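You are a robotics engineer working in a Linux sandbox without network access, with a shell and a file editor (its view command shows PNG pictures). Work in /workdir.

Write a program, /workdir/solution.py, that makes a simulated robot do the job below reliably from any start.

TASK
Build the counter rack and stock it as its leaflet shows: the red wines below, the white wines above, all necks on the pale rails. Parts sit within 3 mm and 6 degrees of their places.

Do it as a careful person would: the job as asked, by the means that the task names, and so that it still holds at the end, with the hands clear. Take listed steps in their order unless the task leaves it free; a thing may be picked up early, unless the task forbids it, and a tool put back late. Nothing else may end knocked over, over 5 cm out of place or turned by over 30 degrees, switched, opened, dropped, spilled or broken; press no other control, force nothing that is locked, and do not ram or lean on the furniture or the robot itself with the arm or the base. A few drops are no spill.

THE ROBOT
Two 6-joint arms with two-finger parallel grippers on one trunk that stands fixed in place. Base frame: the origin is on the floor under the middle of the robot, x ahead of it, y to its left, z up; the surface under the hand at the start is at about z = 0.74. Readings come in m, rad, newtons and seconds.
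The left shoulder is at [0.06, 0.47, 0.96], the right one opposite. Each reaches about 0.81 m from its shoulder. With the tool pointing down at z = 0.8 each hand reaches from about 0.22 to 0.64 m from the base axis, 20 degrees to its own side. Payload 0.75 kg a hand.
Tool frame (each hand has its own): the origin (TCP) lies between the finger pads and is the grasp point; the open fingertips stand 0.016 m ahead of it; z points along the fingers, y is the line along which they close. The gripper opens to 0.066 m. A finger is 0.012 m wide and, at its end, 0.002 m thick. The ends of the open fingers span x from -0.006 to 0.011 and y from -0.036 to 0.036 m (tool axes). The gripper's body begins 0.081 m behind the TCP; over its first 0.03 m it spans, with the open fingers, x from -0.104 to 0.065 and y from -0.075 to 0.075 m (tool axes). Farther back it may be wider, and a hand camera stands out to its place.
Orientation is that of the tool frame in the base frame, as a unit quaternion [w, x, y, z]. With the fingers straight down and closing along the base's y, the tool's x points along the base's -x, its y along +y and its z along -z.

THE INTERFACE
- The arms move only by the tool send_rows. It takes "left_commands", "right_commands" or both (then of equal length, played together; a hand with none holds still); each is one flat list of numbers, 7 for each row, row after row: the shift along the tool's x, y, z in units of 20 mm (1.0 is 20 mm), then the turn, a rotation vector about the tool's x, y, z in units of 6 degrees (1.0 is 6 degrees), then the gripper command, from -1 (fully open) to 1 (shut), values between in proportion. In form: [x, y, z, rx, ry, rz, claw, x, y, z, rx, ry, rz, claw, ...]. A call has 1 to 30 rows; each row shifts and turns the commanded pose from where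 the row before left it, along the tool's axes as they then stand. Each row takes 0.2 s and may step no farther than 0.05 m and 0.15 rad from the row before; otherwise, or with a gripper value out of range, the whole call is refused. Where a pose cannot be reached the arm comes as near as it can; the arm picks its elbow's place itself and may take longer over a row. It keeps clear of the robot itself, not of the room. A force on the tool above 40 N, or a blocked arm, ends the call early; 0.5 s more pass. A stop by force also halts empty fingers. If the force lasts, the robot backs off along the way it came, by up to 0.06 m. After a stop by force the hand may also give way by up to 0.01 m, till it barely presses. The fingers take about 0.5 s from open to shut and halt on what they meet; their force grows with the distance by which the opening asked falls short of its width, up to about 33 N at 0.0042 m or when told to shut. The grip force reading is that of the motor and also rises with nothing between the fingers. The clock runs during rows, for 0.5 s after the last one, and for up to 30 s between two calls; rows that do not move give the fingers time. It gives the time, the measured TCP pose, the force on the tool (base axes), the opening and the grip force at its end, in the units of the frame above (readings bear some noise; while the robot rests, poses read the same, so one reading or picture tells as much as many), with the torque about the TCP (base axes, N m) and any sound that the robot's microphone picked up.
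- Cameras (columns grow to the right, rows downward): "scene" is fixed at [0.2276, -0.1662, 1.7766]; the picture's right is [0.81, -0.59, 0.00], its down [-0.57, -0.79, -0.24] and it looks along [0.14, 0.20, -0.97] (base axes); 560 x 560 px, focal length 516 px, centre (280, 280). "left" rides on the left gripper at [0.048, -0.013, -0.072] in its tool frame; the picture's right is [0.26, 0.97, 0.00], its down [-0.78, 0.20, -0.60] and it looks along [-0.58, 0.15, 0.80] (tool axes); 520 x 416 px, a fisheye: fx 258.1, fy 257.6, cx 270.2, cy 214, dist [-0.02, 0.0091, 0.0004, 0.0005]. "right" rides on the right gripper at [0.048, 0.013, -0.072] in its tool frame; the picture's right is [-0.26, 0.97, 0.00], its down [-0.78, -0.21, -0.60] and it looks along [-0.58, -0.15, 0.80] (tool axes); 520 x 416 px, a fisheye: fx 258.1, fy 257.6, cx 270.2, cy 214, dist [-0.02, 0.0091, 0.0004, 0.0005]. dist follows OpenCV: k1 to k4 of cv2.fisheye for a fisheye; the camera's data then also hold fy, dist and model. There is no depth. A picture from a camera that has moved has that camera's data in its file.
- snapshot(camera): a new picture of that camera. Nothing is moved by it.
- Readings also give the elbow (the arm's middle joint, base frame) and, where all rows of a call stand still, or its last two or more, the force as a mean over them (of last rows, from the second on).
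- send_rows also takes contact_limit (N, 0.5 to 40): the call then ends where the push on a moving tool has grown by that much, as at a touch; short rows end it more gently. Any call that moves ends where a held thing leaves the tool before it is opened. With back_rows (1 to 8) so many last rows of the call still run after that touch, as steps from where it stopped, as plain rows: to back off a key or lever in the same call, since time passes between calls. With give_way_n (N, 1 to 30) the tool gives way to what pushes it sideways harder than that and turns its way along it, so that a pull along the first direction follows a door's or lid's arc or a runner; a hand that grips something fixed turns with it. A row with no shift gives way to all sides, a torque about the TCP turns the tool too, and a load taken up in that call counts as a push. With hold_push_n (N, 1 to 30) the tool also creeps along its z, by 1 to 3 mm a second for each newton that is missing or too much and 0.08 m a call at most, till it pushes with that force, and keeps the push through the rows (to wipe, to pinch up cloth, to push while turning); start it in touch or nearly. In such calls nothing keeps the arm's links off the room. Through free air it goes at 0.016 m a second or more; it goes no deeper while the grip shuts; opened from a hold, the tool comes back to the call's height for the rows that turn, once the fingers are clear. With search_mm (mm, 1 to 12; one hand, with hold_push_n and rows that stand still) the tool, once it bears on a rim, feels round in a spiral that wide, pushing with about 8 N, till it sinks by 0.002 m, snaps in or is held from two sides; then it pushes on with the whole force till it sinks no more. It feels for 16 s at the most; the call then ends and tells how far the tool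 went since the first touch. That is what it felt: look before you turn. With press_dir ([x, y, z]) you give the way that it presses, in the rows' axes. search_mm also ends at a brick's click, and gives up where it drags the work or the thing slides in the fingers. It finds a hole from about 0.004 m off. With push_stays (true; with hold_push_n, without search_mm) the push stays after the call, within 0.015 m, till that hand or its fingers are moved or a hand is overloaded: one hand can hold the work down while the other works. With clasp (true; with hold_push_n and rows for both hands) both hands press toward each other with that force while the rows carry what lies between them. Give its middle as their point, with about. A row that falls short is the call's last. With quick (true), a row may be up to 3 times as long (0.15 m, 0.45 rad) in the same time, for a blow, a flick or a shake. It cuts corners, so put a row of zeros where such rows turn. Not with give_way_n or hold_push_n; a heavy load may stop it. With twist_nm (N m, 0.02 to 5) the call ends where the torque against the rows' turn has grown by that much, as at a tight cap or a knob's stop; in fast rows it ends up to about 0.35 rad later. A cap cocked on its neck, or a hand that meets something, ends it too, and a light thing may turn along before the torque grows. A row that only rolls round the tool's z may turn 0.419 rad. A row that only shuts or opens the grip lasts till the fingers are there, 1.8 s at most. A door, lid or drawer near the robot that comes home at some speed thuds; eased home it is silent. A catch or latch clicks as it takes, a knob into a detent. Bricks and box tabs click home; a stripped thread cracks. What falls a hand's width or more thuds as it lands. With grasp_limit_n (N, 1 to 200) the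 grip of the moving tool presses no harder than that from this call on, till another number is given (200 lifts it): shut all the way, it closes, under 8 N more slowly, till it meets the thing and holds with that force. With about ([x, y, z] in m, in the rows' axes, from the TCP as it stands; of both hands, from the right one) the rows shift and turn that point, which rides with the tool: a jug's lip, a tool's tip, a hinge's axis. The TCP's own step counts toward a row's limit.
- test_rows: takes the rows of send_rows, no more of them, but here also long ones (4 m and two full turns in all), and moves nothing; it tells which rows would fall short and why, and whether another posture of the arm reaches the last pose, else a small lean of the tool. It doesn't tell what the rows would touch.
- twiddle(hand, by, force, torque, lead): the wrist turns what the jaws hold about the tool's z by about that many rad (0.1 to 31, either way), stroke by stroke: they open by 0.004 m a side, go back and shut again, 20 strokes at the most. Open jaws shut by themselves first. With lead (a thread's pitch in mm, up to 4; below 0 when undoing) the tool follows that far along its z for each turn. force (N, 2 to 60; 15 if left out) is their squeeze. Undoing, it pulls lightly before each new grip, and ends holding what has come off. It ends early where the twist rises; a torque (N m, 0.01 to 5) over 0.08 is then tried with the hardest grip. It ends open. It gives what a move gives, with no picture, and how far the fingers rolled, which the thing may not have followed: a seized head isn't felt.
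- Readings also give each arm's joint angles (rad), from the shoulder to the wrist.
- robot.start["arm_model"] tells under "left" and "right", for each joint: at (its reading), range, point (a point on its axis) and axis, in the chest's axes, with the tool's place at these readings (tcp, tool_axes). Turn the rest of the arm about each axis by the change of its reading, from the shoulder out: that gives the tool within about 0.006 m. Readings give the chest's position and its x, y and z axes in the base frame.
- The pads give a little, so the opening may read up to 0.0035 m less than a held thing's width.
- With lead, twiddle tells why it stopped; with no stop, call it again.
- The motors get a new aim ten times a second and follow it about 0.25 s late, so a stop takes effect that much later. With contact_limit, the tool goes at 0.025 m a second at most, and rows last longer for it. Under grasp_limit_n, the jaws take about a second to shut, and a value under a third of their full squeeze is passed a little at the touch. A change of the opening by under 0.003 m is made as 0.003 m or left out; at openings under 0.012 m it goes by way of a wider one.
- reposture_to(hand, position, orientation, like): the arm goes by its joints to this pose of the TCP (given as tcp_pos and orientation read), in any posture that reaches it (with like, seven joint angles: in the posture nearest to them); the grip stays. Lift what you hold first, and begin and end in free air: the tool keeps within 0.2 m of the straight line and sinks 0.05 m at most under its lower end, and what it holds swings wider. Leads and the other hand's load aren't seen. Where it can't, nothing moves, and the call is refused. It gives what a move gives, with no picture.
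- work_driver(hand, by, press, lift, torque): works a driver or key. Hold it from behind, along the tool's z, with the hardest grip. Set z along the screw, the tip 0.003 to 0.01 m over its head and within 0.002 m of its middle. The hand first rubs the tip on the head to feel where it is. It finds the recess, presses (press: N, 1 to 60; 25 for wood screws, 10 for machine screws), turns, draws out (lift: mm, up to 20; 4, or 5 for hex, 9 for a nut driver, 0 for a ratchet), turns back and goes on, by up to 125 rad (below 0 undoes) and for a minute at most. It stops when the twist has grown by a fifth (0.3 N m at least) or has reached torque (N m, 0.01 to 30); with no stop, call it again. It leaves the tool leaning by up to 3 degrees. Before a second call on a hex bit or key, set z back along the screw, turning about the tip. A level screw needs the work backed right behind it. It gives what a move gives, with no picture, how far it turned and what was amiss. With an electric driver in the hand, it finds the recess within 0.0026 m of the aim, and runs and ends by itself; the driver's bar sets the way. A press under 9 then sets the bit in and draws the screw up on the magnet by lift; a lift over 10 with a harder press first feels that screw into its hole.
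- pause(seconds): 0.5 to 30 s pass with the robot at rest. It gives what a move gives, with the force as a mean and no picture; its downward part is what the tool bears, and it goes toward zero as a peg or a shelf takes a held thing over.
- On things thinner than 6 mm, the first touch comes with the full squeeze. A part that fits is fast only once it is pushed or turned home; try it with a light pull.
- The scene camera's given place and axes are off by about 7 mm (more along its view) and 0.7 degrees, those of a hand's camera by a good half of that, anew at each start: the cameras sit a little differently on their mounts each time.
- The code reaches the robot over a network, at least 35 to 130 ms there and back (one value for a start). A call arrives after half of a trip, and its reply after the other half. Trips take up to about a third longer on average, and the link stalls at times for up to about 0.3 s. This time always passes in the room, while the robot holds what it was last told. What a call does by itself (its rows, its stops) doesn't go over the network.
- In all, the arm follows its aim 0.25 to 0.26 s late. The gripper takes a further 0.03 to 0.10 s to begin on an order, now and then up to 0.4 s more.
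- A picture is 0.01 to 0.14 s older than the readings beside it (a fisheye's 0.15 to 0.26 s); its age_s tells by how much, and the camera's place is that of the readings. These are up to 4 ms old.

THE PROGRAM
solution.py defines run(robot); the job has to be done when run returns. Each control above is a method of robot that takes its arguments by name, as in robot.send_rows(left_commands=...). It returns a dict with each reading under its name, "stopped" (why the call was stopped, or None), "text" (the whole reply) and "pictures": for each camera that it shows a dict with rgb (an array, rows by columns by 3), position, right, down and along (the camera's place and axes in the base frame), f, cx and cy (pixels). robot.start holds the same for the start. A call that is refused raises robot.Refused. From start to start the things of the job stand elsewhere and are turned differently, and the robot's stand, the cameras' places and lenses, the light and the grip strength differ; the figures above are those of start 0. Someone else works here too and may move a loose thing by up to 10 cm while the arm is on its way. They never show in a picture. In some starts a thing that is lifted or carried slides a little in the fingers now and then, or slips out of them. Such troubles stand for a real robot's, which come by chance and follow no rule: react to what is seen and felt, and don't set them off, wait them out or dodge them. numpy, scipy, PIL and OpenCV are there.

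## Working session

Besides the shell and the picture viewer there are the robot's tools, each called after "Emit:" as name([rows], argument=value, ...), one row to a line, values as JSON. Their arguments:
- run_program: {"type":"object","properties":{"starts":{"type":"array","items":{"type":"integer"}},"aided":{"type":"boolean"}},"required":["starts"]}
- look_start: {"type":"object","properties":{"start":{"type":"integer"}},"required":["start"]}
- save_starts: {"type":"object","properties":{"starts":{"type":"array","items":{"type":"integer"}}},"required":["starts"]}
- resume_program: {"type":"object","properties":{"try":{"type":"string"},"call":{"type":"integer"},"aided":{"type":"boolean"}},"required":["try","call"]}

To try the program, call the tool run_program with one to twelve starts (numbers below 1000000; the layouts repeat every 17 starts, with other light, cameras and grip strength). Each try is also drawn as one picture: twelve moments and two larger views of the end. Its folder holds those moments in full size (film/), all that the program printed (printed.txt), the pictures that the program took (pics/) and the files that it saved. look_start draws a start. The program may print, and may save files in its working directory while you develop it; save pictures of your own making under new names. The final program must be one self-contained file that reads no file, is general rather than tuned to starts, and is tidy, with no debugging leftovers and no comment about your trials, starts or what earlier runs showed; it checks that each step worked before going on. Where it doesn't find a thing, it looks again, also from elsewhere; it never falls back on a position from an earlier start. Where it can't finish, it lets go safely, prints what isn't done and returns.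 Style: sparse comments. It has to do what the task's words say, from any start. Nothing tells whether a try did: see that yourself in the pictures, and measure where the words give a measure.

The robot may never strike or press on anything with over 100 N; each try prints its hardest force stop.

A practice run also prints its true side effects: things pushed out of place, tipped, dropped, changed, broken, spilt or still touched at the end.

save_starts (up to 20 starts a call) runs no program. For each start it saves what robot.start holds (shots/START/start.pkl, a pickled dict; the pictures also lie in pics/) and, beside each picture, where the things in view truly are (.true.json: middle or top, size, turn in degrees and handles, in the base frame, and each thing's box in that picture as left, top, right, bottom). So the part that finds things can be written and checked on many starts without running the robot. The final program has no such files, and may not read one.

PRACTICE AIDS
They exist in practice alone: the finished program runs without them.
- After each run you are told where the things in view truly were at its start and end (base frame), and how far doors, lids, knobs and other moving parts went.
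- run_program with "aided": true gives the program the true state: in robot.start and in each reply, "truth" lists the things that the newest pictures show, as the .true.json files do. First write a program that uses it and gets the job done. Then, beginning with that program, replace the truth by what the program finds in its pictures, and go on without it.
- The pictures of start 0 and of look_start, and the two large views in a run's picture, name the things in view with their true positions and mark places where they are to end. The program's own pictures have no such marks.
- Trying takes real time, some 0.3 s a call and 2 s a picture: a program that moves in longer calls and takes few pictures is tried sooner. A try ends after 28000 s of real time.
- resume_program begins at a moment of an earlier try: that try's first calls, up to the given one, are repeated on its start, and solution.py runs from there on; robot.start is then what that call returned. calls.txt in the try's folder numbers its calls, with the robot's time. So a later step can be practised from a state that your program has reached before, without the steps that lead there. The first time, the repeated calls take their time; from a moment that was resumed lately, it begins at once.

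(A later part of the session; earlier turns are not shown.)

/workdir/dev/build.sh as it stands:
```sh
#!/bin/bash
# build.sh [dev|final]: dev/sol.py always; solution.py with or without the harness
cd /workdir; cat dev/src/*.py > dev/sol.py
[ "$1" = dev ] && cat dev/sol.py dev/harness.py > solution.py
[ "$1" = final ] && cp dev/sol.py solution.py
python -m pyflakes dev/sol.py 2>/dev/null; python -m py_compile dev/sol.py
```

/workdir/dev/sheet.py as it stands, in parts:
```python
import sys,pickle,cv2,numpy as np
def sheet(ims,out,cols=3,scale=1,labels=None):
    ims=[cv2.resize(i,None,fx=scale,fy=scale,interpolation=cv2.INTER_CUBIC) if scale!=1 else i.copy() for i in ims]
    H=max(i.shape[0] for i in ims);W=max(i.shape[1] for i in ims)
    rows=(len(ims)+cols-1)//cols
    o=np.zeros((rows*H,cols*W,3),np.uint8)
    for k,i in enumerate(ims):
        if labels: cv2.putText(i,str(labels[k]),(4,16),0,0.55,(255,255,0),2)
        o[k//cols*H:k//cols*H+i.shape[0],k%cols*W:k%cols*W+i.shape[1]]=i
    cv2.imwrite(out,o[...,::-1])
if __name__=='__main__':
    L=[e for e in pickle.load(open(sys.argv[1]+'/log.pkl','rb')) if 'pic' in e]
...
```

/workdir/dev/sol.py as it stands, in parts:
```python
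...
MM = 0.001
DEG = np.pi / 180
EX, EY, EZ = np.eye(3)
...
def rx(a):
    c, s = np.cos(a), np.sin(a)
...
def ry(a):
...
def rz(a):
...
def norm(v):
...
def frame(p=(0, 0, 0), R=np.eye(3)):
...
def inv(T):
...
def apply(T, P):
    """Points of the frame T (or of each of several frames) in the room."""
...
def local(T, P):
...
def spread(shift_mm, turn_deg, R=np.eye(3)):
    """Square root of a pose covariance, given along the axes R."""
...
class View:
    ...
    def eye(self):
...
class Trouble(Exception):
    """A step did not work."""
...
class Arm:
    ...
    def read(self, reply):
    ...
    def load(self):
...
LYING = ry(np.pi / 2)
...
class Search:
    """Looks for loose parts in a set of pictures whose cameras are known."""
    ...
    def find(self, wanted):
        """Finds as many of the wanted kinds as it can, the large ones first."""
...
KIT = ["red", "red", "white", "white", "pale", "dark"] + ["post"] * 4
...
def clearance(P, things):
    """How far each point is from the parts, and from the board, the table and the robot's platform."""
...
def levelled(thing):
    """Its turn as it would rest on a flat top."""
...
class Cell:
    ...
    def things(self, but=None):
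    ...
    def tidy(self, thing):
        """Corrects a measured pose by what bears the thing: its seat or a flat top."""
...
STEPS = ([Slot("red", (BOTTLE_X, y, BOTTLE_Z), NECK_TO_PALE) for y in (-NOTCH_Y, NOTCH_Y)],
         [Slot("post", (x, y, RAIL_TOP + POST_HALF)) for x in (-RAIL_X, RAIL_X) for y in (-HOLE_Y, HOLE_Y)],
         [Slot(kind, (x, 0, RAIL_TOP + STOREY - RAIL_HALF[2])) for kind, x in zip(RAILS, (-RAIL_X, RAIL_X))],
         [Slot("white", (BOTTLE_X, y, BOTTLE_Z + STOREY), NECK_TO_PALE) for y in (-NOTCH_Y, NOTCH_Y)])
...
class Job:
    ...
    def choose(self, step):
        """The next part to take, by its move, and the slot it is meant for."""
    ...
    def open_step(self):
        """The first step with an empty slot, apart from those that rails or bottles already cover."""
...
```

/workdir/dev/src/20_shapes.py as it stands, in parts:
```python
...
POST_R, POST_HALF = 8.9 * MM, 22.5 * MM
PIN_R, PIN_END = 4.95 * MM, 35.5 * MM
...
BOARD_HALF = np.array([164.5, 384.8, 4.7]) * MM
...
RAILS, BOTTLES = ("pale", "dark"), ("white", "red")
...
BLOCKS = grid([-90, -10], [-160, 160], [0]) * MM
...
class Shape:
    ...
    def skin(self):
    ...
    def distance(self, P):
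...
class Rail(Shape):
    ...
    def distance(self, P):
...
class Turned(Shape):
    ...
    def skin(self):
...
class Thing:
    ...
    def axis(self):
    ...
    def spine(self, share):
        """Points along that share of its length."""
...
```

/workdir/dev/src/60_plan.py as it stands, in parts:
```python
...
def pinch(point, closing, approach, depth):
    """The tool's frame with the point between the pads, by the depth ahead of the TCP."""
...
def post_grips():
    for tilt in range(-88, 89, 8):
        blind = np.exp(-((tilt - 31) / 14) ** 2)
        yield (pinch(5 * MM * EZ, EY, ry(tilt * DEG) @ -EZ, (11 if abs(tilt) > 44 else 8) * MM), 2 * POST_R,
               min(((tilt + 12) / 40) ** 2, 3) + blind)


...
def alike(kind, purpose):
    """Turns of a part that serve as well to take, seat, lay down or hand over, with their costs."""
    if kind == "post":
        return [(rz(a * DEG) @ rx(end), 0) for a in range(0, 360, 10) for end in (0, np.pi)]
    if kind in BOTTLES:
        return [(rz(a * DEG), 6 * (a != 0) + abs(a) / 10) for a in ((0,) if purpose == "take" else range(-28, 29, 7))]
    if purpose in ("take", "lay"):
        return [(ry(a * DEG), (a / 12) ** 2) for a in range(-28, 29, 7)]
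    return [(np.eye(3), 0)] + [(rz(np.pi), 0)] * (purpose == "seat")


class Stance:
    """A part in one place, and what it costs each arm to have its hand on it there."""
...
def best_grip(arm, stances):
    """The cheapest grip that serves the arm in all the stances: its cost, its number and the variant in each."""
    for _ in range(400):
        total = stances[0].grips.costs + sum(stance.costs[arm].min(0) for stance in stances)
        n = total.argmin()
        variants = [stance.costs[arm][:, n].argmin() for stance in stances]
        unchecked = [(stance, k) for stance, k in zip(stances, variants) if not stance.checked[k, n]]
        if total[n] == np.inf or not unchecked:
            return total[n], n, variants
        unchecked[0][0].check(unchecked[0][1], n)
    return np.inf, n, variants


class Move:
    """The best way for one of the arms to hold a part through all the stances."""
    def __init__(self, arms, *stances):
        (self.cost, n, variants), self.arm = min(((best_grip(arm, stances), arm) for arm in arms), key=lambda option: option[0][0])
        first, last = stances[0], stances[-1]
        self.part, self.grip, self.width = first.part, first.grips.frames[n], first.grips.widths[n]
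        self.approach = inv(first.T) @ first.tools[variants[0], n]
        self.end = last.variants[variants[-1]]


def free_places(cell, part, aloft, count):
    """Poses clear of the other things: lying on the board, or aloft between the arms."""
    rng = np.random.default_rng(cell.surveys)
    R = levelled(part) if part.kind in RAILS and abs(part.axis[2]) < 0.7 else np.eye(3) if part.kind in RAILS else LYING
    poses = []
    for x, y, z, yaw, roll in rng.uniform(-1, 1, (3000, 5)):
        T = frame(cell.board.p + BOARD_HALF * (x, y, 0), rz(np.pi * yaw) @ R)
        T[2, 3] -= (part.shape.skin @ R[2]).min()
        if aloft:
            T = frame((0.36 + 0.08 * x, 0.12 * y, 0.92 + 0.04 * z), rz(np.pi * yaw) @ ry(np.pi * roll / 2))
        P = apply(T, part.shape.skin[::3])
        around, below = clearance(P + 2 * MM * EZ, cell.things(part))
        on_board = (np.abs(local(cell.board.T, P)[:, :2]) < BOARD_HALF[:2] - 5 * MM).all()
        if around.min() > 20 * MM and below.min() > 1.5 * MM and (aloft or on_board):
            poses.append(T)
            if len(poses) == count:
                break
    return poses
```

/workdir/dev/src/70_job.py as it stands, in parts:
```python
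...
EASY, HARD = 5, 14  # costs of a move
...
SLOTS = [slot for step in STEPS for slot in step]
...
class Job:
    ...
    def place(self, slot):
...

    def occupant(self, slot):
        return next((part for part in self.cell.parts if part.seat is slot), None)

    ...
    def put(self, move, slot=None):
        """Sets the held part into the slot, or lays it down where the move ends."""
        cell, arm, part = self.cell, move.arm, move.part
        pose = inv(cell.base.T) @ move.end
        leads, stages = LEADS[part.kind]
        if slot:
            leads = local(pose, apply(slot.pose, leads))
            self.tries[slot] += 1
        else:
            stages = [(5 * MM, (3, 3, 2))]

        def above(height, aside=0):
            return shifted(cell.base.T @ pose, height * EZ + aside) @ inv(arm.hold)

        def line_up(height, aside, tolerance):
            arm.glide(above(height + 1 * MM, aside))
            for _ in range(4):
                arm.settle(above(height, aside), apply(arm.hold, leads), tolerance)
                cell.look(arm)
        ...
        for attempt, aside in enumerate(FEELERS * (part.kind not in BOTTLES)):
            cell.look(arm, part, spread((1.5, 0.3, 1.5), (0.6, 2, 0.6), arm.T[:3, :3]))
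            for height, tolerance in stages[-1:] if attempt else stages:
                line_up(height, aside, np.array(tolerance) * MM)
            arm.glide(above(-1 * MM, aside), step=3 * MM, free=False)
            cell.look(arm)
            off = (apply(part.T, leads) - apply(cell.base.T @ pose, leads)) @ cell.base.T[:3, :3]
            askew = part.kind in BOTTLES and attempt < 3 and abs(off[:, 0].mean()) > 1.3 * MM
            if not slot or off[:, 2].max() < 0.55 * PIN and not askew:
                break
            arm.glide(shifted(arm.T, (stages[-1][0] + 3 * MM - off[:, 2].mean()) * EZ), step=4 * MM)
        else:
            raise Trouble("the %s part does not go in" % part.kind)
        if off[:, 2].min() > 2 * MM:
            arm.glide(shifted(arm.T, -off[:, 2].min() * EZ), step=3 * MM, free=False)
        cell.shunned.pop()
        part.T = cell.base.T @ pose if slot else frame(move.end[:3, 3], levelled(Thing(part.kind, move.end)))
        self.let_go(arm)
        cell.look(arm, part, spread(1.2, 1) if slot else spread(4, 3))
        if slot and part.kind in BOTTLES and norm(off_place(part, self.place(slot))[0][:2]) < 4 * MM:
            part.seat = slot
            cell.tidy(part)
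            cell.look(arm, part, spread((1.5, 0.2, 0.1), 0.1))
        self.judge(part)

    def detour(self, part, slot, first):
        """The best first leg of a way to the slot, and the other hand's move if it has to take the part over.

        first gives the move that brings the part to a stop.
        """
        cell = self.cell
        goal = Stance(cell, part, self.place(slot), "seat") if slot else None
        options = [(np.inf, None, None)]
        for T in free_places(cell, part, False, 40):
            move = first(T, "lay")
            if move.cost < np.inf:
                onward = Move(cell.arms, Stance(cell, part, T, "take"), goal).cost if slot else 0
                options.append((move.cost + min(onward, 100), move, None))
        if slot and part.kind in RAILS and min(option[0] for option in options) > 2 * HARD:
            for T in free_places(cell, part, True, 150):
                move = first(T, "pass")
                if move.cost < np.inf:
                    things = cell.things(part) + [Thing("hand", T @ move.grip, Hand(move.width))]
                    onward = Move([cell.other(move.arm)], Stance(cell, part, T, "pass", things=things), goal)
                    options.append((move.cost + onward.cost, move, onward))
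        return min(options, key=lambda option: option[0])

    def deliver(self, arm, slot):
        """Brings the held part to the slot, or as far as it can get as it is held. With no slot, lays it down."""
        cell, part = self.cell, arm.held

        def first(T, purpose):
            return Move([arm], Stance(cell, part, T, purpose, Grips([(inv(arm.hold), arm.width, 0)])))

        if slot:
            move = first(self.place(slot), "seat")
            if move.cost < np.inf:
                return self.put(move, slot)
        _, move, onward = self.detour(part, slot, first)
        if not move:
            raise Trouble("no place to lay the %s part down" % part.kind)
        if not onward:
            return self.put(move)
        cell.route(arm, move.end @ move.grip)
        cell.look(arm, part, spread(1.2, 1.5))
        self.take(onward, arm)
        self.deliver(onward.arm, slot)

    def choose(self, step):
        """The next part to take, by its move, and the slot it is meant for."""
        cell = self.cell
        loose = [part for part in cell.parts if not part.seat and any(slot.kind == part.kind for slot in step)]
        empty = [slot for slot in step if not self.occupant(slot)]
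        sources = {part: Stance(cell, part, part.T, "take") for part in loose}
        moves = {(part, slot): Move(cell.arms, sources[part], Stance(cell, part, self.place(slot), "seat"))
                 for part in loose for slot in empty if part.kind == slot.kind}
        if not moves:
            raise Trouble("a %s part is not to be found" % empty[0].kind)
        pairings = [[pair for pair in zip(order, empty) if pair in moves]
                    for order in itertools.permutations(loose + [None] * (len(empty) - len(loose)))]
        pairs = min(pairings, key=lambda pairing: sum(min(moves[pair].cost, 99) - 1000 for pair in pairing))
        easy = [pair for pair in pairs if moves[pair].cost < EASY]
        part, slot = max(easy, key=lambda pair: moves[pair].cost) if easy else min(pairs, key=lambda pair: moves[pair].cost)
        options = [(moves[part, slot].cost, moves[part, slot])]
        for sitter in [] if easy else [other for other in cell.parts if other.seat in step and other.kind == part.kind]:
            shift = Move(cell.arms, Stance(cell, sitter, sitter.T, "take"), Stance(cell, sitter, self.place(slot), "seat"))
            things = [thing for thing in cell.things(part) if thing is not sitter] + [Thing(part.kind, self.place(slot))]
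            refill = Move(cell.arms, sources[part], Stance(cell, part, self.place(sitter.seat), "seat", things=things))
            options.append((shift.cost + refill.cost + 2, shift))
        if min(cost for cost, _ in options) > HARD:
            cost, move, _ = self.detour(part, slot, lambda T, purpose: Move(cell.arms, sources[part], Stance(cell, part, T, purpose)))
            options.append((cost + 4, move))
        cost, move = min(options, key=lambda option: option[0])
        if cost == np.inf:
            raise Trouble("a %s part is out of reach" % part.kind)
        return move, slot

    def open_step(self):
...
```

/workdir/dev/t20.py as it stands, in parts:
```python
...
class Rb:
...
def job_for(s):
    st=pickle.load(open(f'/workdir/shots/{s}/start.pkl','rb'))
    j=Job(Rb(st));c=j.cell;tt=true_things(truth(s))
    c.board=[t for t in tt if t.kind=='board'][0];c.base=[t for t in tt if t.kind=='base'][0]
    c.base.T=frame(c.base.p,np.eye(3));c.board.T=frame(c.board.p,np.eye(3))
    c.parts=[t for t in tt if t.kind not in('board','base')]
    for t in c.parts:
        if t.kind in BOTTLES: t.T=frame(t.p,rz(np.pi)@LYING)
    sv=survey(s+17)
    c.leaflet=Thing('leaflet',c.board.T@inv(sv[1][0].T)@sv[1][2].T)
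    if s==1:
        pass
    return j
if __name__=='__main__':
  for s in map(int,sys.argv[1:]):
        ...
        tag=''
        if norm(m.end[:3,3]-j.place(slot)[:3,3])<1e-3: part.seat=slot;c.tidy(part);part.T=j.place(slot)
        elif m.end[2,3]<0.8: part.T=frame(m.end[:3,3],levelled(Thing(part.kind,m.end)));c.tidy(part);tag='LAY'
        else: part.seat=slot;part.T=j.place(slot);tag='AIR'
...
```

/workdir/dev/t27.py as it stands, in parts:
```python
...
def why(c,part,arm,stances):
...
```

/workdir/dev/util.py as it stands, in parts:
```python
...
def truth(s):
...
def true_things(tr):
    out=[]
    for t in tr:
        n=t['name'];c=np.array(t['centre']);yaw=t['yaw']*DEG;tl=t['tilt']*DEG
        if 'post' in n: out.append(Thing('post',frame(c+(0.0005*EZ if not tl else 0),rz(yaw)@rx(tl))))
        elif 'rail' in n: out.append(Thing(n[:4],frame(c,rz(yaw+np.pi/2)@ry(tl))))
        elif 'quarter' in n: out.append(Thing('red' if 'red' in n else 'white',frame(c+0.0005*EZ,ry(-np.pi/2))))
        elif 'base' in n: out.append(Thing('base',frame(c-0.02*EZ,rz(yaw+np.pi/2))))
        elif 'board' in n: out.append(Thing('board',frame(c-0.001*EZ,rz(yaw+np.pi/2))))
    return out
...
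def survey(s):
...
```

View /workdir/v/a.png

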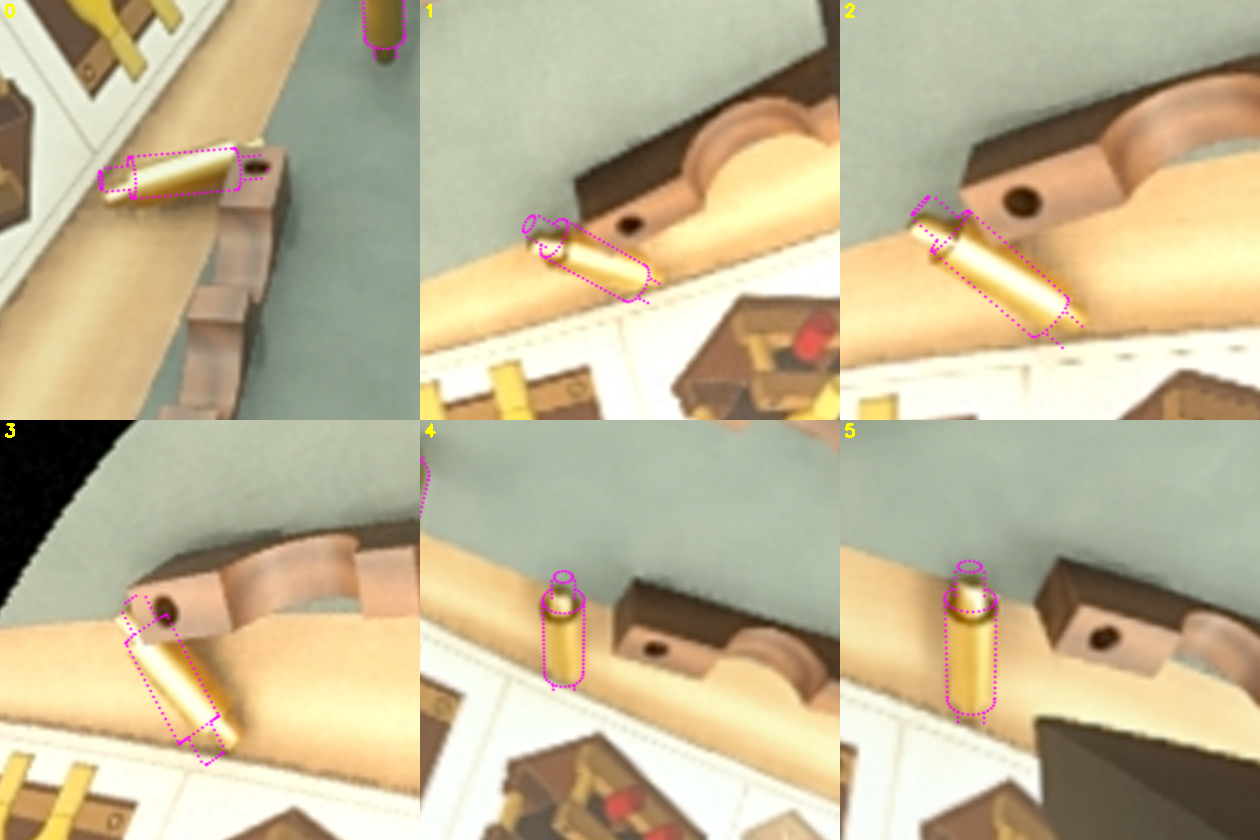

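```bash
cd /workdir && cat > dev/ed.py <<'E'
def sub(path, a, b):
    path='/workdir/dev/src/'+path if '/' not in path else path
    s=open(path).read()
    assert s.count(a)==1, (path,s.count(a),a)
    open(path,'w').write(s.replace(a,b))
E
cd dev && python - <<'E'
from ed import sub
p='60_plan.py'
sub(p,'''        self.end = last.variants[variants[-1]]
''','''        self.stop, self.end = last.T, last.variants[variants[-1]]
''')
s=open('src/'+p).read()
s=s[:s.index('def free_places')]+'''def free_places(cell, part, things, aloft, count):
    """Poses clear of the things: on the board or in its holders, or else aloft between the arms."""
    rng = np.random.default_rng(cell.surveys)
    R = LYING if part.kind not in RAILS else np.eye(3) if abs(part.axis[2]) > 0.7 else levelled(part)
    poses = [cell.board.T @ frame(at + PIN_END * EZ) for at in BLOCKS if part.kind == "post"]
    poses = [T for T in poses if clearance(apply(T, part.shape.skin), things)[0].min() > 20 * MM]
    for x, y, z, yaw, roll in rng.uniform(-1, 1, (3000, 5)):
        T = frame(cell.board.p + BOARD_HALF * (x, y, 0) - (part.shape.skin @ R[2]).min() * EZ, rz(np.pi * yaw) @ R)
        if aloft:
            T = frame((0.36 + 0.08 * x, 0.12 * y, 0.92 + 0.04 * z), rz(np.pi * yaw) @ ry(np.pi * roll / 2))
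        P = apply(T, part.shape.skin[::3])
        around, below = clearance(P + 2 * MM * EZ, things)
        on_board = (np.abs(local(cell.board.T, P)[:, :2]) < BOARD_HALF[:2] - 5 * MM).all()
        if around.min() > 22 * MM and below.min() > 1.5 * MM and (aloft or on_board):
            poses.append(T)
            if len(poses) >= count:
                break
    return poses
'''
open('src/'+p,'w').write(s)
p='70_job.py'
sub(p,'''        if slot:
            leads = local(pose, apply(slot.pose, leads))
            self.tries[slot] += 1
        else:
            stages = [(5 * MM, (3, 3, 2))]
''','''        leads = local(move.end, apply(move.stop, leads))
        snug = slot or part.kind == "post" and move.stop[2, 2] > 0.9
        if slot:
            self.tries[slot] += 1
        if not snug:
            stages = [(5 * MM, (3, 3, 2))]
''')
sub(p,"if not slot or off[:, 2].max()","if not snug or off[:, 2].max()")
sub(p,"part.T = cell.base.T @ pose if slot else","part.T = cell.base.T @ pose if snug else")
sub(p,"spread(1.2, 1) if slot else","spread(1.2, 1) if snug else")
sub(p,'''        for T in free_places(cell, part, False, 40):
            move = first(T, "lay")
            if move.cost < np.inf:
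                onward = Move(cell.arms, Stance(cell, part, T, "take"), goal).cost if slot else 0
                options.append((move.cost + min(onward, 100), move, None))
        if slot and part.kind in RAILS and min(option[0] for option in options) > 2 * HARD:
            for T in free_places(cell, part, True, 150):
''','''        for T in free_places(cell, part, cell.things(part) + self.ghosts(SLOTS) + list(avoid), False, 40):
            move = first(T, "lay")
            if move.cost < np.inf:
                onward = Move(cell.arms, Stance(cell, part, T, "take"), goal).cost
                options.append((move.cost + min(onward, 100), move, None))
        if slot and part.kind in RAILS and min(option[0] for option in options) > 2 * HARD:
            for T in free_places(cell, part, cell.things(part), True, 150):
''')
sub(p,'''        goal = Stance(cell, part, self.place(slot), "seat") if slot else None
''','''        fitting = slot or min((other for other in SLOTS if other.kind == part.kind), key=lambda other: norm(self.place(other)[:3, 3] - part.p))
        goal = Stance(cell, part, self.place(fitting), "seat")
''')
sub(p," + list(avoid)","")
sub(p,'''    def occupant(self, slot):''','''    def ghosts(self, slots):
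        return [Thing(slot.kind, self.place(slot)) for slot in slots if not self.occupant(slot)]

    def occupant(self, slot):''')
sub(p,'''        empty = [slot for slot in step if not self.occupant(slot)]
        sources =''','''        empty = [slot for slot in step if not self.occupant(slot)]
        for part in cell.parts:
            if not part.seat and clearance(apply(part.T, part.shape.skin), self.ghosts(step))[0].min() < 15 * MM:
                if part in loose:
                    loose = [part]
                    break
                move = self.away(part, None)[1]
                if move:
                    return move, None
        sources =''')
sub(p,'''            cost, move, _ = self.detour(part, slot, lambda T, purpose: Move(cell.arms, sources[part], Stance(cell, part, T, purpose)))
            options.append((cost + 4, move))
        cost, move = min(options, key=lambda option: option[0])
        if cost == np.inf:
            raise Trouble("a %s part is out of reach" % part.kind)
        return move, slot
''','''            cost, move, _ = self.away(part, slot)
            options.append((cost + 4, move))
        cost, move = min(options, key=lambda option: option[0])
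        if cost < np.inf:
            return move, slot
        neighbours = {other: other.distance(part.spine(1)).min() for other in cell.parts if other is not part and not other.seat}
        for other in sorted(neighbours, key=neighbours.get):
            move = self.away(other, None)[1] if neighbours[other] < 60 * MM else None
            if move:
                return move, None
        raise Trouble("a %s part is out of reach" % part.kind)
''')
sub(p,'''    def deliver(self, arm, slot):''','''    def away(self, part, slot):
        source = Stance(self.cell, part, part.T, "take")
        return self.detour(part, slot, lambda T, purpose: Move(self.cell.arms, source, Stance(self.cell, part, T, purpose)))

    def deliver(self, arm, slot):''')
sub('/workdir/dev/util.py',"rz(yaw)@rx(tl))))","rz(yaw)@rx(-tl))))")
sub('/workdir/dev/t20.py',"if norm(m.end[:3,3]-j.place(slot)[:3,3])<1e-3","if slot and norm(m.end[:3,3]-j.place(slot)[:3,3])<1e-3")
sub('/workdir/dev/t20.py',"tag='LAY'","tag='LAY%s'%(part.p*1000).round()")
E
./build.sh; python - <<'E'
from util import *
for s in (1,6,7):
    views,fixed,tt=survey(s+17)
    found=Search(views,fixed[0],fixed[1:]).find(['pale','dark'])
    for t in found+[t for t in tt if t.kind in RAILS]: print(s,t.kind,t.p,t.T[:3,1],t.T[:3,2])
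E
```

```text
1 dark [0.5614 0.1174 0.7644] [-0.0931 -0.9956 -0.0048] [-0.002  -0.0046  1.    ]
1 pale [ 0.6593 -0.202   0.7515] [-0.0996 -0.995   0.0013] [ 0.9949 -0.0996  0.0188]
1 pale [ 0.659 -0.201  0.751] [0.1045 0.9945 0.    ] [ 0.9945 -0.1045  0.    ]
1 dark [0.561 0.118 0.764] [0.0872 0.9962 0.    ] [0. 0. 1.]
6 pale [ 0.5944 -0.135   0.7651] [ 0.0048  1.     -0.0052] [-0.0112  0.0053  0.9999]
6 dark [0.6501 0.018  0.7606] [-0.0906  0.9955  0.0279] [0.2968 0.0003 0.9549]
6 pale [ 0.595 -0.135  0.764] [0. 1. 0.] [0. 0. 1.]
6 dark [0.651 0.018 0.76 ] [ 0.0872 -0.9962  0.    ] [-0.3078 -0.0269  0.9511]
7 pale [ 0.5719 -0.3543  0.7641] [-0.4182  0.9055  0.0716] [ 0.1449 -0.0113  0.9894]
7 dark [ 0.5707 -0.0425  0.7639] [-0.174   0.9831  0.0572] [ 0.3018 -0.002   0.9534]
7 pale [ 0.573 -0.354  0.763] [-0.4226  0.9063  0.    ] [0.1574 0.0734 0.9848]
7 dark [ 0.572 -0.042  0.762] [ 0.1736 -0.9848  0.    ] [-0.3043 -0.0537  0.9511]
```

```bash
cd /workdir/dev && cat > t29.py <<'E'
from util import *
for s in map(int,sys.argv[1:]):
    views,fixed,tt=survey(s+17)
    found=Search(views,fixed[0],fixed[1:]).find(KIT)
    ok=all(min(norm(t.p-f.p) for f in found if f.kind==t.kind)<0.004 if any(f.kind==t.kind for f in found) else False for t in tt)
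    print(s,ok,len(found),flush=True)
    pickle.dump([(t.kind,t.T) for t in fixed+(found if ok else tt)],open(f'/workdir/dev/layout{s}.pkl','wb'))
E
(python t29.py 0 1 2 3 4 5 6 7 8 > /tmp/a.txt &); python t29.py 9 10 11 12 13 14 15 16; sleep 25; cat /tmp/a.txt; mkdir -p lay; mv layout*.pkl lay/
python - <<'E'
s=open('/workdir/dev/t20.py').read()
a=s.index("    j=Job(Rb(st))");b=s.index("if __name__")
s=s[:a]+'''    j=Job(Rb(st));c=j.cell
    tt=[Thing(*r) for r in pickle.load(open(f'/workdir/dev/lay/layout{s}.pkl','rb'))]
    M=frame([t for t in true_things(truth(s)) if t.kind=='board'][0].p)@inv(tt[0].T)
    for t in tt: t.T=M@t.T
    c.board,c.base,c.leaflet=tt[:3];c.parts=tt[3:]
    for t in c.parts:
        if t.kind in BOTTLES: t.T=frame(t.p,rz(np.pi)@LYING)
        c.tidy(t)
    return j
'''+s[b:]
open('/workdir/dev/t20.py','w').write(s)
E
(python t20.py 0 1 2 3 4 5 6 7 8 > /tmp/a.txt 2>&1 &) ; python t20.py 9 10 11 12 13 14 15 16; sleep 30; cat /tmp/a.txt
```

```text
9 True 10
10 True 10
11 False 10
12 True 10
13 True 10
14 True 10
15 True 10
16 True 10
0 True 10
1 True 10
2 True 10
3 True 10
4 True 10
5 False 10
9 14.5s po:0.2rLAY[ 399. -210.  786.] re:3.5l re:1.5l po:0.3l po:0.2r po:0.2r po:0.2l da:1.5l pa:0.7r wh:0.5r wh:1.6r
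10 10.7s po:0.2rLAY[ 449. -210.  786.] re:1.3l re:0.5r re:2.1l po:1.2r po:0.2l po:0.2r po:0.2l da:2.7l pa:1.2r wh:0.9r wh:1.4r
11 3.4s re:1.3l re:1.4l po:3.9r po:0.9l po:0.3l po:0.2r da:0.8l pa:0.4r wh:1.4r wh:1.4r
12 14.3s po:0.3lLAY[399. 160. 786.] re:1.3l re:1.5l po:0.5l po:0.2l po:0.2l po:0.2r da:0.8l pa:0.9r wh:1.4r wh:1.4r
13 3.3s re:2.1l re:1.5l po:4.3r po:0.5l po:0.3r po:0.1r da:2.0l pa:1.9r wh:2.2r wh:1.5r
14 7.6s po:0.2rLAY[ 449. -210.  786.] re:1.3l re:0.6r re:2.1l po:0.6r po:0.3l po:0.2r po:0.2r da:2.5l pa:1.2r wh:1.0r wh:1.4r
15 3.1s re:1.3l re:0.5r re:2.1l po:0.3r po:0.3r po:0.2l po:0.2l da:3.6l pa:3.2r wh:0.9r wh:1.4r
16 4.3s pa:3.2rLAY[ 577. -282.  764.] re:1.3l re:0.6r re:2.1l po:3.6l po:0.3r po:0.2r po:0.1l da:3.4l pa:0.3r wh:0.9r wh:1.4r
0 5.1s re:1.3l re:1.5l po:0.9r po:0.4l po:0.4l po:0.2r da:0.86 True 10
7 True 10
8 True 10
.3s po:0.2rLAY[ 449. -260.  786.] re:7.5l re:0.2r re:3.6l po:0.4l po:0.3r po:0.3l po:0.2r da:3.3l pa:6.1rAIR wh:0.4r wh:1.4r
2 13.6s po:0.3rLAY[319.  10. 786.] re:4.1r re:7.0l po:0.9r po:0.4r po:0.2r po:0.2r da:2.8r pa:0.3r wh:0.4r wh:1.6r
3 3.4s re:8.4l re:0.4r re:7.7l po:0.8l po:0.3r po:0.2l po:0.2r pa:1.9r da:9.4l wh:0.7r wh:1.4r
4 3.9s re:2.0l re:0.5r re:2.1l po:0.3r po:0.2l po:0.2r po:0.1l da:2.3l pa:0.3r wh:0.9r wh:1.4r
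5 4.0s re:1.8l re:0.2r re:2.5l po:3.6l po:0.8r po:0.3r po:0.2l da:2.2l pa:0.5r wh:0.4r wh:1.5r
Traceback (most recent call last):
  File "/workdir/dev/t20.py", line 17, in <module>
    j=job_for(s);c=j.cell;t0=time.time();out=[]
  File "/workdir/dev/t20.py", line 7, in job_for
    tt=[Thing(*r) for r in pickle.load(open(f'/workdir/dev/lay/layout{s}.pkl','rb'))]
                                       ~~~~^^^^^^^^^^^^^^^^^^^^^^^^^^^^^^^^^^^^^^^^
FileNotFoundError: [Errno 2] No such file or directory: '/workdir/dev/lay/layout6.pkl'
```

```bash
cd /workdir/dev; ls layout*.pkl lay; mv layout*.pkl lay/ 2>/dev/null; python t20.py 1 6 7 8; python - <<'E'
from util import *
s=11
views,fixed,tt=survey(s+17)
found=Search(views,fixed[0],fixed[1:]).find(KIT)
for t in found: print(t.kind,t.p,t.axis, min(norm(t.p-f.p) for f in tt if f.kind==t.kind))
print([ (t.kind,t.p) for t in tt if t.kind=='post'])
E
```

```text
layout6.pkl
layout7.pkl
layout8.pkl

lay:
layout0.pkl
layout1.pkl
layout10.pkl
layout11.pkl
layout12.pkl
layout13.pkl
layout14.pkl
layout15.pkl
layout16.pkl
layout2.pkl
layout3.pkl
layout4.pkl
layout5.pkl
layout9.pkl
1 7.8s po:0.2rLAY[ 449. -260.  786.] re:7.5l re:0.2r re:3.6l po:0.4l po:0.3r po:0.3l po:0.2r da:3.3l pa:6.1rAIR wh:0.4r wh:1.4r
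6 2.4s re:2.2l re:1.4l po:0.6r po:0.3l po:0.2r po:0.2l pa:1.7r da:11.7l wh:2.3r wh:1.5r
7 6.1s po:0.4rLAY[319.  10. 786.] re:4.1r re:6.7l po:0.8r po:0.4r po:0.2r po:0.2r pa:0.3r da:6.3l wh:0.4r wh:1.6r
8 5.0s re:1.3l re:1.4l po:0.5r po:0.3r po:0.2r da:0.8lLAY[439. 180. 764.] a post part is out of reach
white [ 0.3766 -0.2554  0.776 ] [-0.9999 -0.0018 -0.0108] 0.0009084798656484159
white [ 0.3766 -0.3431  0.7762] [-0.9999 -0.0085 -0.0076] 0.0009362172195106108
red [0.3767 0.2349 0.7757] [-1.     -0.0021 -0.0071] 0.0007459319752081487
red [0.3768 0.3231 0.7756] [-1.     -0.0053  0.0081] 0.0008063512732471942
pale [ 0.5543 -0.1935  0.7647] [-0.4995 -0.8663  0.0024] 0.0009689472041462686
dark [0.5577 0.2177 0.7636] [-0.2882 -0.9576  0.0029] 0.0008497267948328125
post [ 0.3701 -0.1753  0.7855] [0.0015 0.0005 1.    ] 0.0002716816183558733
post [0.442  0.1212 0.7856] [-0.0079 -0.0043  1.    ] 0.00026352257954510014
post [0.56   0.0067 0.7856] [ 0.0021 -0.0003  1.    ] 0.0003330453382631707
post [ 0.3683 -0.4283  0.7508] [0.2026 0.9755 0.0854] 0.004908601406830497
[('post', array([ 0.37  , -0.175 ,  0.7855])), ('post', array([0.56  , 0.007 , 0.7855])), ('post', array([0.442 , 0.121 , 0.7855])), ('post', array([ 0.372, -0.431,  0.749]))]
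```

```bash
cd /workdir/dev && cat > t28.py <<'E'
from t27 import *
j=job_for(8);c=j.cell
for _ in range(5):
    m,slot=j.choose(j.open_step());m.part.seat=slot;m.part.T=j.place(slot)
for part in list(c.parts):
    if part.kind=='post' and not part.seat:
        sl=[s for s in STEPS[1] if not j.occupant(s)][0];print(part.p,part.axis,j.place(sl)[:3,3])
        for arm in c.arms: why(c,part,arm,[Stance(c,part,part.T,'take')])
        c.parts=[p for p in c.parts if p.kind!='dark']
        for arm in c.arms: why(c,part,arm,[Stance(c,part,part.T,'take')])
print([ (a.name,a.chain.shoulder) for a in c.arms])
for s in (8,25): print(pickle.load(open(f'/workdir/shots/{s}/start.pkl','rb'))['chest position'])
E
python t28.py; python - <<'E'
import pickle,numpy as np
for s in list(range(0,34))+[100,101]:
    st=pickle.load(open(f'/workdir/shots/{s}/start.pkl','rb'))
    print(s,np.round(st['chest position'],3),np.round(st['arm_model']['left']['point'][1],3),end=' | ')
E
```

```text
[0.5982 0.0271 0.7509] [ 0.8503  0.5137 -0.1144] [0.4266 0.089  0.8125]
left finite grips 7 [np.int64(7)]
  2.3 65 4 z [ 0.69 -0.21 -0.69] x [0.56 0.76 0.33] {'board0': (np.float64(-4.5), np.float64(4.4)), 'base1': (np.float64(48.7), np.float64(0.2)), 'red5': (np.float64(25.2), np.float64(-5.8)), 'red6': (np.float64(67.4), np.float64(-19.8)), 'dark8': (np.float64(-10.4), np.float64(21.4))} table -4.9
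  2.4 63 5 z [ 0.82 -0.17 -0.55] x [0.41 0.85 0.34] {'board0': (np.float64(-4.6), np.float64(-4.2)), 'base1': (np.float64(36.2), np.float64(-5.0)), 'red5': (np.float64(13.9), np.float64(-19.5)), 'red6': (np.float64(60.2), np.float64(-23.4)), 'dark8': (np.float64(-10.6), np.float64(13.2))} table -7.6
  2.7 65 5 z [ 0.76 -0.1  -0.64] x [0.46 0.78 0.42] {'board0': (np.float64(-4.5), np.float64(-2.5)), 'base1': (np.float64(43.2), np.float64(-2.4)), 'red5': (np.float64(18.3), np.float64(-13.2)), 'red6': (np.float64(59.0), np.float64(-21.8)), 'dark8': (np.float64(-10.8), np.float64(22.0))} table -5.0
  2.7 65 3 z [ 0.61 -0.31 -0.73] x [0.65 0.72 0.23] {'board0': (np.float64(-4.0), np.float64(10.4)), 'base1': (np.float64(55.7), np.float64(2.4)), 'red5': (np.float64(35.9), np.float64(-5.2)), 'red6': (np.float64(77.7), np.float64(-8.3)), 'dark8': (np.float64(-10.1), np.float64(18.9))} table -4.6
  2.8 63 4 z [ 0.75 -0.29 -0.59] x [0.52 0.82 0.26] {'board0': (np.float64(-4.7), np.float64(-4.1)), 'base1': (np.float64(38.9), np.float64(-2.7)), 'red5': (np.float64(21.5), np.float64(-17.1)), 'red6': (np.float64(68.6), np.float64(-22.4)), 'dark8': (np.float64(-10.6), np.float64(10.8))} table -6.3
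  3.3 61 5 z [ 0.87 -0.23 -0.44] x [0.36 0.9  0.24] {'board0': (np.float64(-4.7), np.float64(-4.7)), 'base1': (np.float64(25.6), np.float64(-7.4)), 'red5': (np.float64(13.0), np.float64(-23.7)), 'red6': (np.float64(58.5), np.float64(-22.9)), 'dark8': (np.float64(-10.4), np.float64(11.5)), 'post9': (np.float64(152.0), np.float64(10.4))} table -21.9
  3.3 65 2 z [ 0.51 -0.41 -0.76] x [0.73 0.67 0.13] {'board0': (np.float64(-4.5), np.float64(15.2)), 'base1': (np.float64(63.5), np.float64(11.0)), 'red5': (np.float64(45.7), np.float64(-4.9)), 'red6': (np.float64(88.2), np.float64(5.8)), 'dark8': (np.float64(-10.6), np.float64(13.1))} table -4.3
  3.6 67 3 z [ 0.53 -0.21 -0.82] x [0.69 0.67 0.27] {'board0': (np.float64(-4.0), np.float64(27.8)), 'base1': (np.float64(68.3), np.float64(9.0)), 'red5': (np.float64(41.8), np.float64(4.0)), 'red6': (np.float64(77.4), np.float64(-8.2)), 'dark8': (np.float64(-10.1), np.float64(22.9))} table -2.7
right finite grips 1 [np.int64(1)]
  5.9 39 15 z [ 0.62  0.48 -0.62] x [-0.61 -0.2  -0.77] {'board0': (np.float64(3.1), np.float64(-3.9)), 'red5': (np.float64(47.6), np.float64(10.6)), 'red6': (np.float64(55.2), np.float64(6.9)), 'dark8': (np.float64(-4.5), np.float64(45.2))} table -0.4
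  6.7 45 15 z [ 0.51  0.7  -0.5 ] x [-0.79  0.15 -0.59] {'board0': (np.float64(-4.3), np.float64(-4.1)), 'pale7': (np.float64(40.0), np.float64(2.5)), 'dark8': (np.float64(1.4), np.float64(49.5))} table -7.0
left finite grips 7 [np.int64(7)]
  2.3 65 4 z [ 0.69 -0.21 -0.69] x [0.56 0.76 0.33] {'board0': (np.float64(-4.5), np.float64(4.4)), 'base1': (np.float64(48.7), np.float64(0.2)), 'red5': (np.float64(25.2), np.float64(-5.8)), 'red6': (np.float64(67.4), np.float64(-19.8))} table -4.9
  2.4 63 5 z [ 0.82 -0.17 -0.55] x [0.41 0.85 0.34] {'board0': (np.float64(-4.6), np.float64(-4.2)), 'base1': (np.float64(36.2), np.float64(-5.0)), 'red5': (np.float64(13.9), np.float64(-19.5)), 'red6': (np.float64(60.2), np.float64(-23.4))} table -7.6
  2.7 65 5 z [ 0.76 -0.1  -0.64] x [0.46 0.78 0.42] {'board0': (np.float64(-4.5), np.float64(-2.5)), 'base1': (np.float64(43.2), np.float64(-2.4)), 'red5': (np.float64(18.3), np.float64(-13.2)), 'red6': (np.float64(59.0), np.float64(-21.8))} table -5.0
  2.7 65 3 z [ 0.61 -0.31 -0.73] x [0.65 0.72 0.23] {'board0': (np.float64(-4.0), np.float64(10.4)), 'base1': (np.float64(55.7), np.float64(2.4)), 'red5': (np.float64(35.9), np.float64(-5.2)), 'red6': (np.float64(77.7), np.float64(-8.3))} table -4.6
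  2.8 63 4 z [ 0.75 -0.29 -0.59] x [0.52 0.82 0.26] {'board0': (np.float64(-4.7), np.float64(-4.1)), 'base1': (np.float64(38.9), np.float64(-2.7)), 'red5': (np.float64(21.5), np.float64(-17.1)), 'red6': (np.float64(68.6), np.float64(-22.4))} table -6.3
  3.3 61 5 z [ 0.87 -0.23 -0.44] x [0.36 0.9  0.24] {'board0': (np.float64(-4.7), np.float64(-4.7)), 'base1': (np.float64(25.6), np.float64(-7.4)), 'red5': (np.float64(13.0), np.float64(-23.7)), 'red6': (np.float64(58.5), np.float64(-22.9)), 'post8': (np.float64(152.0), np.float64(10.4))} table -21.9
  3.3 65 2 z [ 0.51 -0.41 -0.76] x [0.73 0.67 0.13] {'board0': (np.float64(-4.5), np.float64(15.2)), 'base1': (np.float64(63.5), np.float64(11.0)), 'red5': (np.float64(45.7), np.float64(-4.9)), 'red6': (np.float64(88.2), np.float64(5.8))} table -4.3
  3.6 67 3 z [ 0.53 -0.21 -0.82] x [0.69 0.67 0.27] {'board0': (np.float64(-4.0), np.float64(27.8)), 'base1': (np.float64(68.3), np.float64(9.0)), 'red5': (np.float64(41.8), np.float64(4.0)), 'red6': (np.float64(77.4), np.float64(-8.2))} table -2.7
right finite grips 1 [np.int64(1)]
  5.9 39 15 z [ 0.62  0.48 -0.62] x [-0.61 -0.2  -0.77] {'board0': (np.float64(3.1), np.float64(-3.9)), 'red5': (np.float64(47.6), np.float64(10.6)), 'red6': (np.float64(55.2), np.float64(6.9))} table -0.4
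  6.7 45 15 z [ 0.51  0.7  -0.5 ] x [-0.79  0.15 -0.59] {'board0': (np.float64(-4.3), np.float64(-4.1)), 'pale7': (np.float64(40.0), np.float64(2.5))} table -7.0
[('left', array([0.06  , 0.47  , 0.9602])), ('right', array([ 0.06  , -0.47  ,  0.9602]))]
[0.0, -0.0, 0.9602]
0 [0.   0.   0.96] [0.06 0.47 0.  ] | 1 [ 0.   -0.    0.96] [0.06 0.47 0.  ] | 2 [0.   0.   0.96] [0.06 0.47 0.  ] | 3 [-0.    0.    0.96] [0.06 0.47 0.  ] | 4 [-0.   -0.    0.96] [0.06 0.47 0.  ] | 5 [-0.    0.    0.96] [0.06 0.47 0.  ] | 6 [-0.   -0.    0.96] [0.06 0.47 0.  ] | 7 [ 0.   -0.    0.96] [0.06 0.47 0.  ] | 8 [ 0.   -0.    0.96] [0.06 0.47 0.  ] | 9 [-0.    0.    0.96] [0.06 0.47 0.  ] | 10 [0.   0.   0.96] [0.06 0.47 0.  ] | 11 [0.   0.   0.96] [0.06 0.47 0.  ] | 12 [ 0.   -0.    0.96] [0.06 0.47 0.  ] | 13 [-0.   -0.    0.96] [0.06 0.47 0.  ] | 14 [0.   0.   0.96] [0.06 0.47 0.  ] | 15 [0.   0.   0.96] [0.06 0.47 0.  ] | 16 [-0.   -0.    0.96] [0.06 0.47 0.  ] | Traceback (most recent call last):
  File "/workdir/dev/t28.py", line 12, in <module>
    for s in (8,25): print(pickle.load(open(f'/workdir/shots/{s}/start.pkl','rb'))['chest position'])
                                       ~~~~^^^^^^^^^^^^^^^^^^^^^^^^^^^^^^^^^^^^^^
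FileNotFoundError: [Errno 2] No such file or directory: '/workdir/shots/25/start.pkl'
Traceback (most recent call last):
  File "<stdin>", line 3, in <module>
FileNotFoundError: [Errno 2] No such file or directory: '/workdir/shots/17/start.pkl'
```

```bash
cd /workdir/dev && python - <<'E'
from ed import sub
sub('60_plan.py','''    for tilt in range(-88, 89, 8):
        blind = np.exp(-((tilt - 31) / 14) ** 2)
        yield (pinch(5 * MM * EZ, EY, ry(tilt * DEG) @ -EZ, (11 if abs(tilt) > 44 else 8) * MM), 2 * POST_R,
               min(((tilt + 12) / 40) ** 2, 3) + blind)
''','''    for tilt, z in itertools.product(range(-90, 91, 6), (5, 17)):
        blind = np.exp(-((tilt - 31) / 14) ** 2)
        yield (pinch(z * MM * EZ, EY, ry(tilt * DEG) @ -EZ, (11 if abs(tilt) > 40 else 8) * MM), 2 * POST_R,
               min(((tilt + 12) / 40) ** 2, 3) + blind + (z > 5))
''')
sub('60_plan.py',"for a in range(0, 360, 10) for end","for a in range(0, 360, 8) for end")
sub('60_plan.py',"for _ in range(400):","for _ in range(900):")
E
./build.sh; sed -i '/^print(\[ (a.name/,$d' t28.py; python t28.py | sed 's/np.float64//g' | cut -c1-250 | tail -32; python t20.py 8 5 11 16
```

```text
  2.4 81 10 z [ 0.65 -0.26 -0.71] x [0.61 0.74 0.28] {'board0': ((-4.5), (7.5)), 'base1': ((52.1), (2.8)), 'red5': ((30.3), (-4.6)), 'red6': ((72.3), (-12.8)), 'dark8': ((-10.5), (20.2))} table -4.8
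  2.7 81 14 z [ 0.76 -0.1  -0.64] x [0.46 0.78 0.42] {'board0': ((-4.5), (-2.5)), 'base1': ((43.2), (-2.4)), 'red5': ((18.3), (-13.2)), 'red6': ((59.0), (-21.8)), 'dark8': ((-10.8), (22.0))} table -5.0
  2.8 77 14 z [ 0.85 -0.21 -0.49] x [0.38 0.88 0.28] {'board0': ((-4.5), (-4.6)), 'base1': ((29.6), (-7.7)), 'red5': ((13.9), (-21.0)), 'red6': ((59.5), (-22.8)), 'dark8': ((-11.0), (12.4))} table -16.3
  2.9 81 8 z [ 0.58 -0.34 -0.74] x [0.67 0.71 0.2 ] {'board0': ((-4.3), (11.7)), 'base1': ((57.6), (6.2)), 'red5': ((38.4), (-5.3)), 'red6': ((80.4), (-5.2)), 'dark8': ((-10.4), (18.1))} table -4.6
  3.0 83 10 z [ 0.59 -0.18 -0.78] x [0.64 0.7  0.32] {'board0': ((-3.7), (21.2)), 'base1': ((62.4), (7.1)), 'red5': ((36.3), (1.4)), 'red6': ((72.0), (-15.7)), 'dark8': ((-11.0), (24.6))} table -3.2
right finite grips 6 [np.int64(6)]
  3.9 3 17 z [ 0.52  0.42 -0.74] x [0.69 0.3  0.66] {'board0': ((0.7), (0.4)), 'base1': ((63.0), (-7.1)), 'red6': ((44.0), (-18.6)), 'dark8': ((-1.3), (57.5)), 'post11': ((104.7), (-2.2))} table 4.2
  4.0 1 17 z [ 0.57  0.34 -0.75] x [0.64 0.39 0.66] {'board0': ((-1.6), (3.5)), 'base1': ((58.4), (-7.6)), 'red5': ((34.1), (4.5)), 'red6': ((43.2), (-21.8)), 'dark8': ((-3.7), (54.9)), 'post11': ((104.4), (-5.7))} table 6.4
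  5.2 51 45 z [ 0.45  0.54 -0.71] x [-0.77 -0.17 -0.62] {'board0': ((1.9), (10.4)), 'dark8': ((2.6), (60.0))} table 0.1
  5.2 53 45 z [ 0.41  0.61 -0.67] x [-0.81 -0.09 -0.58] {'board0': ((1.7), (6.8)), 'dark8': ((3.0), (62.0))} table -1.8
  5.2 49 45 z [ 0.5   0.46 -0.74] x [-0.72 -0.26 -0.65] {'board0': ((-0.1), (14.0)), 'red6': ((50.6), (11.1)), 'dark8': ((0.7), (58.4))} table 2.3
  5.4 55 45 z [ 0.38  0.68 -0.63] x [-0.85 -0.01 -0.52] {'board0': ((-2.3), (3.4)), 'pale7': ((41.7), (4.4)), 'dark8': ((3.6), (64.3))} table -3.4
  5.4 47 43 z [ 0.61  0.41 -0.68] x [-0.61 -0.31 -0.73] {'board0': ((-1.3), (5.2)), 'red5': ((37.7), (3.4)), 'red6': ((45.7), (7.5)), 'dark8': ((-2.8), (53.2))} table 2.6
  5.5 45 41 z [ 0.71  0.38 -0.59] x [-0.48 -0.36 -0.8 ] {'board0': ((-3.7), (-4.6)), 'red5': ((30.7), (-9.5)), 'red6': ((41.6), (-6.5)), 'dark8': ((-4.6), (51.6)), 'post11': ((102.5), (2.3))} table 2.7
left finite grips 19 [np.int64(19)]
  2.2 81 12 z [ 0.71 -0.18 -0.68] x [0.53 0.77 0.35] {'board0': ((-4.7), (2.8)), 'base1': ((47.2), (1.3)), 'red5': ((22.9), (-6.6)), 'red6': ((65.1), (-20.3))} table -4.9
  2.3 79 14 z [ 0.81 -0.16 -0.57] x [0.42 0.84 0.36] {'board0': ((-4.5), (-4.3)), 'base1': ((37.2), (-4.0)), 'red5': ((14.4), (-16.7)), 'red6': ((59.9), (-22.5))} table -6.2
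  2.4 79 12 z [ 0.76 -0.25 -0.6 ] x [0.5  0.81 0.3 ] {'board0': ((-4.3), (-3.6)), 'base1': ((39.3), (-2.4)), 'red5': ((19.5), (-13.4)), 'red6': ((66.0), (-21.8))} table -6.1
  2.4 81 10 z [ 0.65 -0.26 -0.71] x [0.61 0.74 0.28] {'board0': ((-4.5), (7.5)), 'base1': ((52.1), (2.8)), 'red5': ((30.3), (-4.6)), 'red6': ((72.3), (-12.8))} table -4.8
  2.7 81 14 z [ 0.76 -0.1  -0.64] x [0.46 0.78 0.42] {'board0': ((-4.5), (-2.5)), 'base1': ((43.2), (-2.4)), 'red5': ((18.3), (-13.2)), 'red6': ((59.0), (-21.8))} table -5.0
  2.8 77 14 z [ 0.85 -0.21 -0.49] x [0.38 0.88 0.28] {'board0': ((-4.5), (-4.6)), 'base1': ((29.6), (-7.7)), 'red5': ((13.9), (-21.0)), 'red6': ((59.5), (-22.8))} table -16.3
  2.9 81 8 z [ 0.58 -0.34 -0.74] x [0.67 0.71 0.2 ] {'board0': ((-4.3), (11.7)), 'base1': ((57.6), (6.2)), 'red5': ((38.4), (-5.3)), 'red6': ((80.4), (-5.2))} table -4.6
  3.0 83 10 z [ 0.59 -0.18 -0.78] x [0.64 0.7  0.32] {'board0': ((-3.7), (21.2)), 'base1': ((62.4), (7.1)), 'red5': ((36.3), (1.4)), 'red6': ((72.0), (-15.7))} table -3.2
right finite grips 6 [np.int64(6)]
  3.9 3 17 z [ 0.52  0.42 -0.74] x [0.69 0.3  0.66] {'board0': ((0.7), (0.4)), 'base1': ((63.0), (-7.1)), 'red6': ((44.0), (-18.6)), 'post10': ((104.7), (-2.2))} table 4.2
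  4.0 1 17 z [ 0.57  0.34 -0.75] x [0.64 0.39 0.66] {'board0': ((-1.6), (3.5)), 'base1': ((58.4), (-7.6)), 'red5': ((34.1), (4.5)), 'red6': ((43.2), (-21.8)), 'post10': ((104.4), (-5.7))} table 6.4
  5.2 51 45 z [ 0.45  0.54 -0.71] x [-0.77 -0.17 -0.62] {'board0': ((1.9), (10.4))} table 0.1
  5.2 53 45 z [ 0.41  0.61 -0.67] x [-0.81 -0.09 -0.58] {'board0': ((1.7), (6.8))} table -1.8
  5.2 49 45 z [ 0.5   0.46 -0.74] x [-0.72 -0.26 -0.65] {'board0': ((-0.1), (14.0)), 'red6': ((50.6), (11.1))} table 2.3
  5.4 55 45 z [ 0.38  0.68 -0.63] x [-0.85 -0.01 -0.52] {'board0': ((-2.3), (3.4)), 'pale7': ((41.7), (4.4))} table -3.4
  5.4 47 43 z [ 0.61  0.41 -0.68] x [-0.61 -0.31 -0.73] {'board0': ((-1.3), (5.2)), 'red5': ((37.7), (3.4)), 'red6': ((45.7), (7.5))} table 2.6
  5.5 45 41 z [ 0.71  0.38 -0.59] x [-0.48 -0.36 -0.8 ] {'board0': ((-3.7), (-4.6)), 'red5': ((30.7), (-9.5)), 'red6': ((41.6), (-6.5)), 'post10': ((102.5), (2.3))} table 2.7
8 6.4s re:1.3l re:1.4l po:0.4r po:0.3r po:0.2r da:0.8lLAY[439. 180. 764.] a post part is out of reach
5 3.1s re:1.8l re:0.2r re:2.5l po:3.6l po:0.7r po:0.3r po:0.2l da:2.2l pa:0.5r wh:0.4r wh:1.5r
11 3.2s re:1.3l re:1.4l po:3.9r po:0.9l po:0.3l po:0.2r da:0.8l pa:0.4r wh:1.4r wh:1.4r
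16 4.8s pa:3.2rLAY[ 577. -282.  764.] re:1.3l re:0.6r re:2.1l po:3.7l po:0.3r po:0.2r po:0.1l da:3.4l pa:0.3r wh:0.9r wh:1.4r
```

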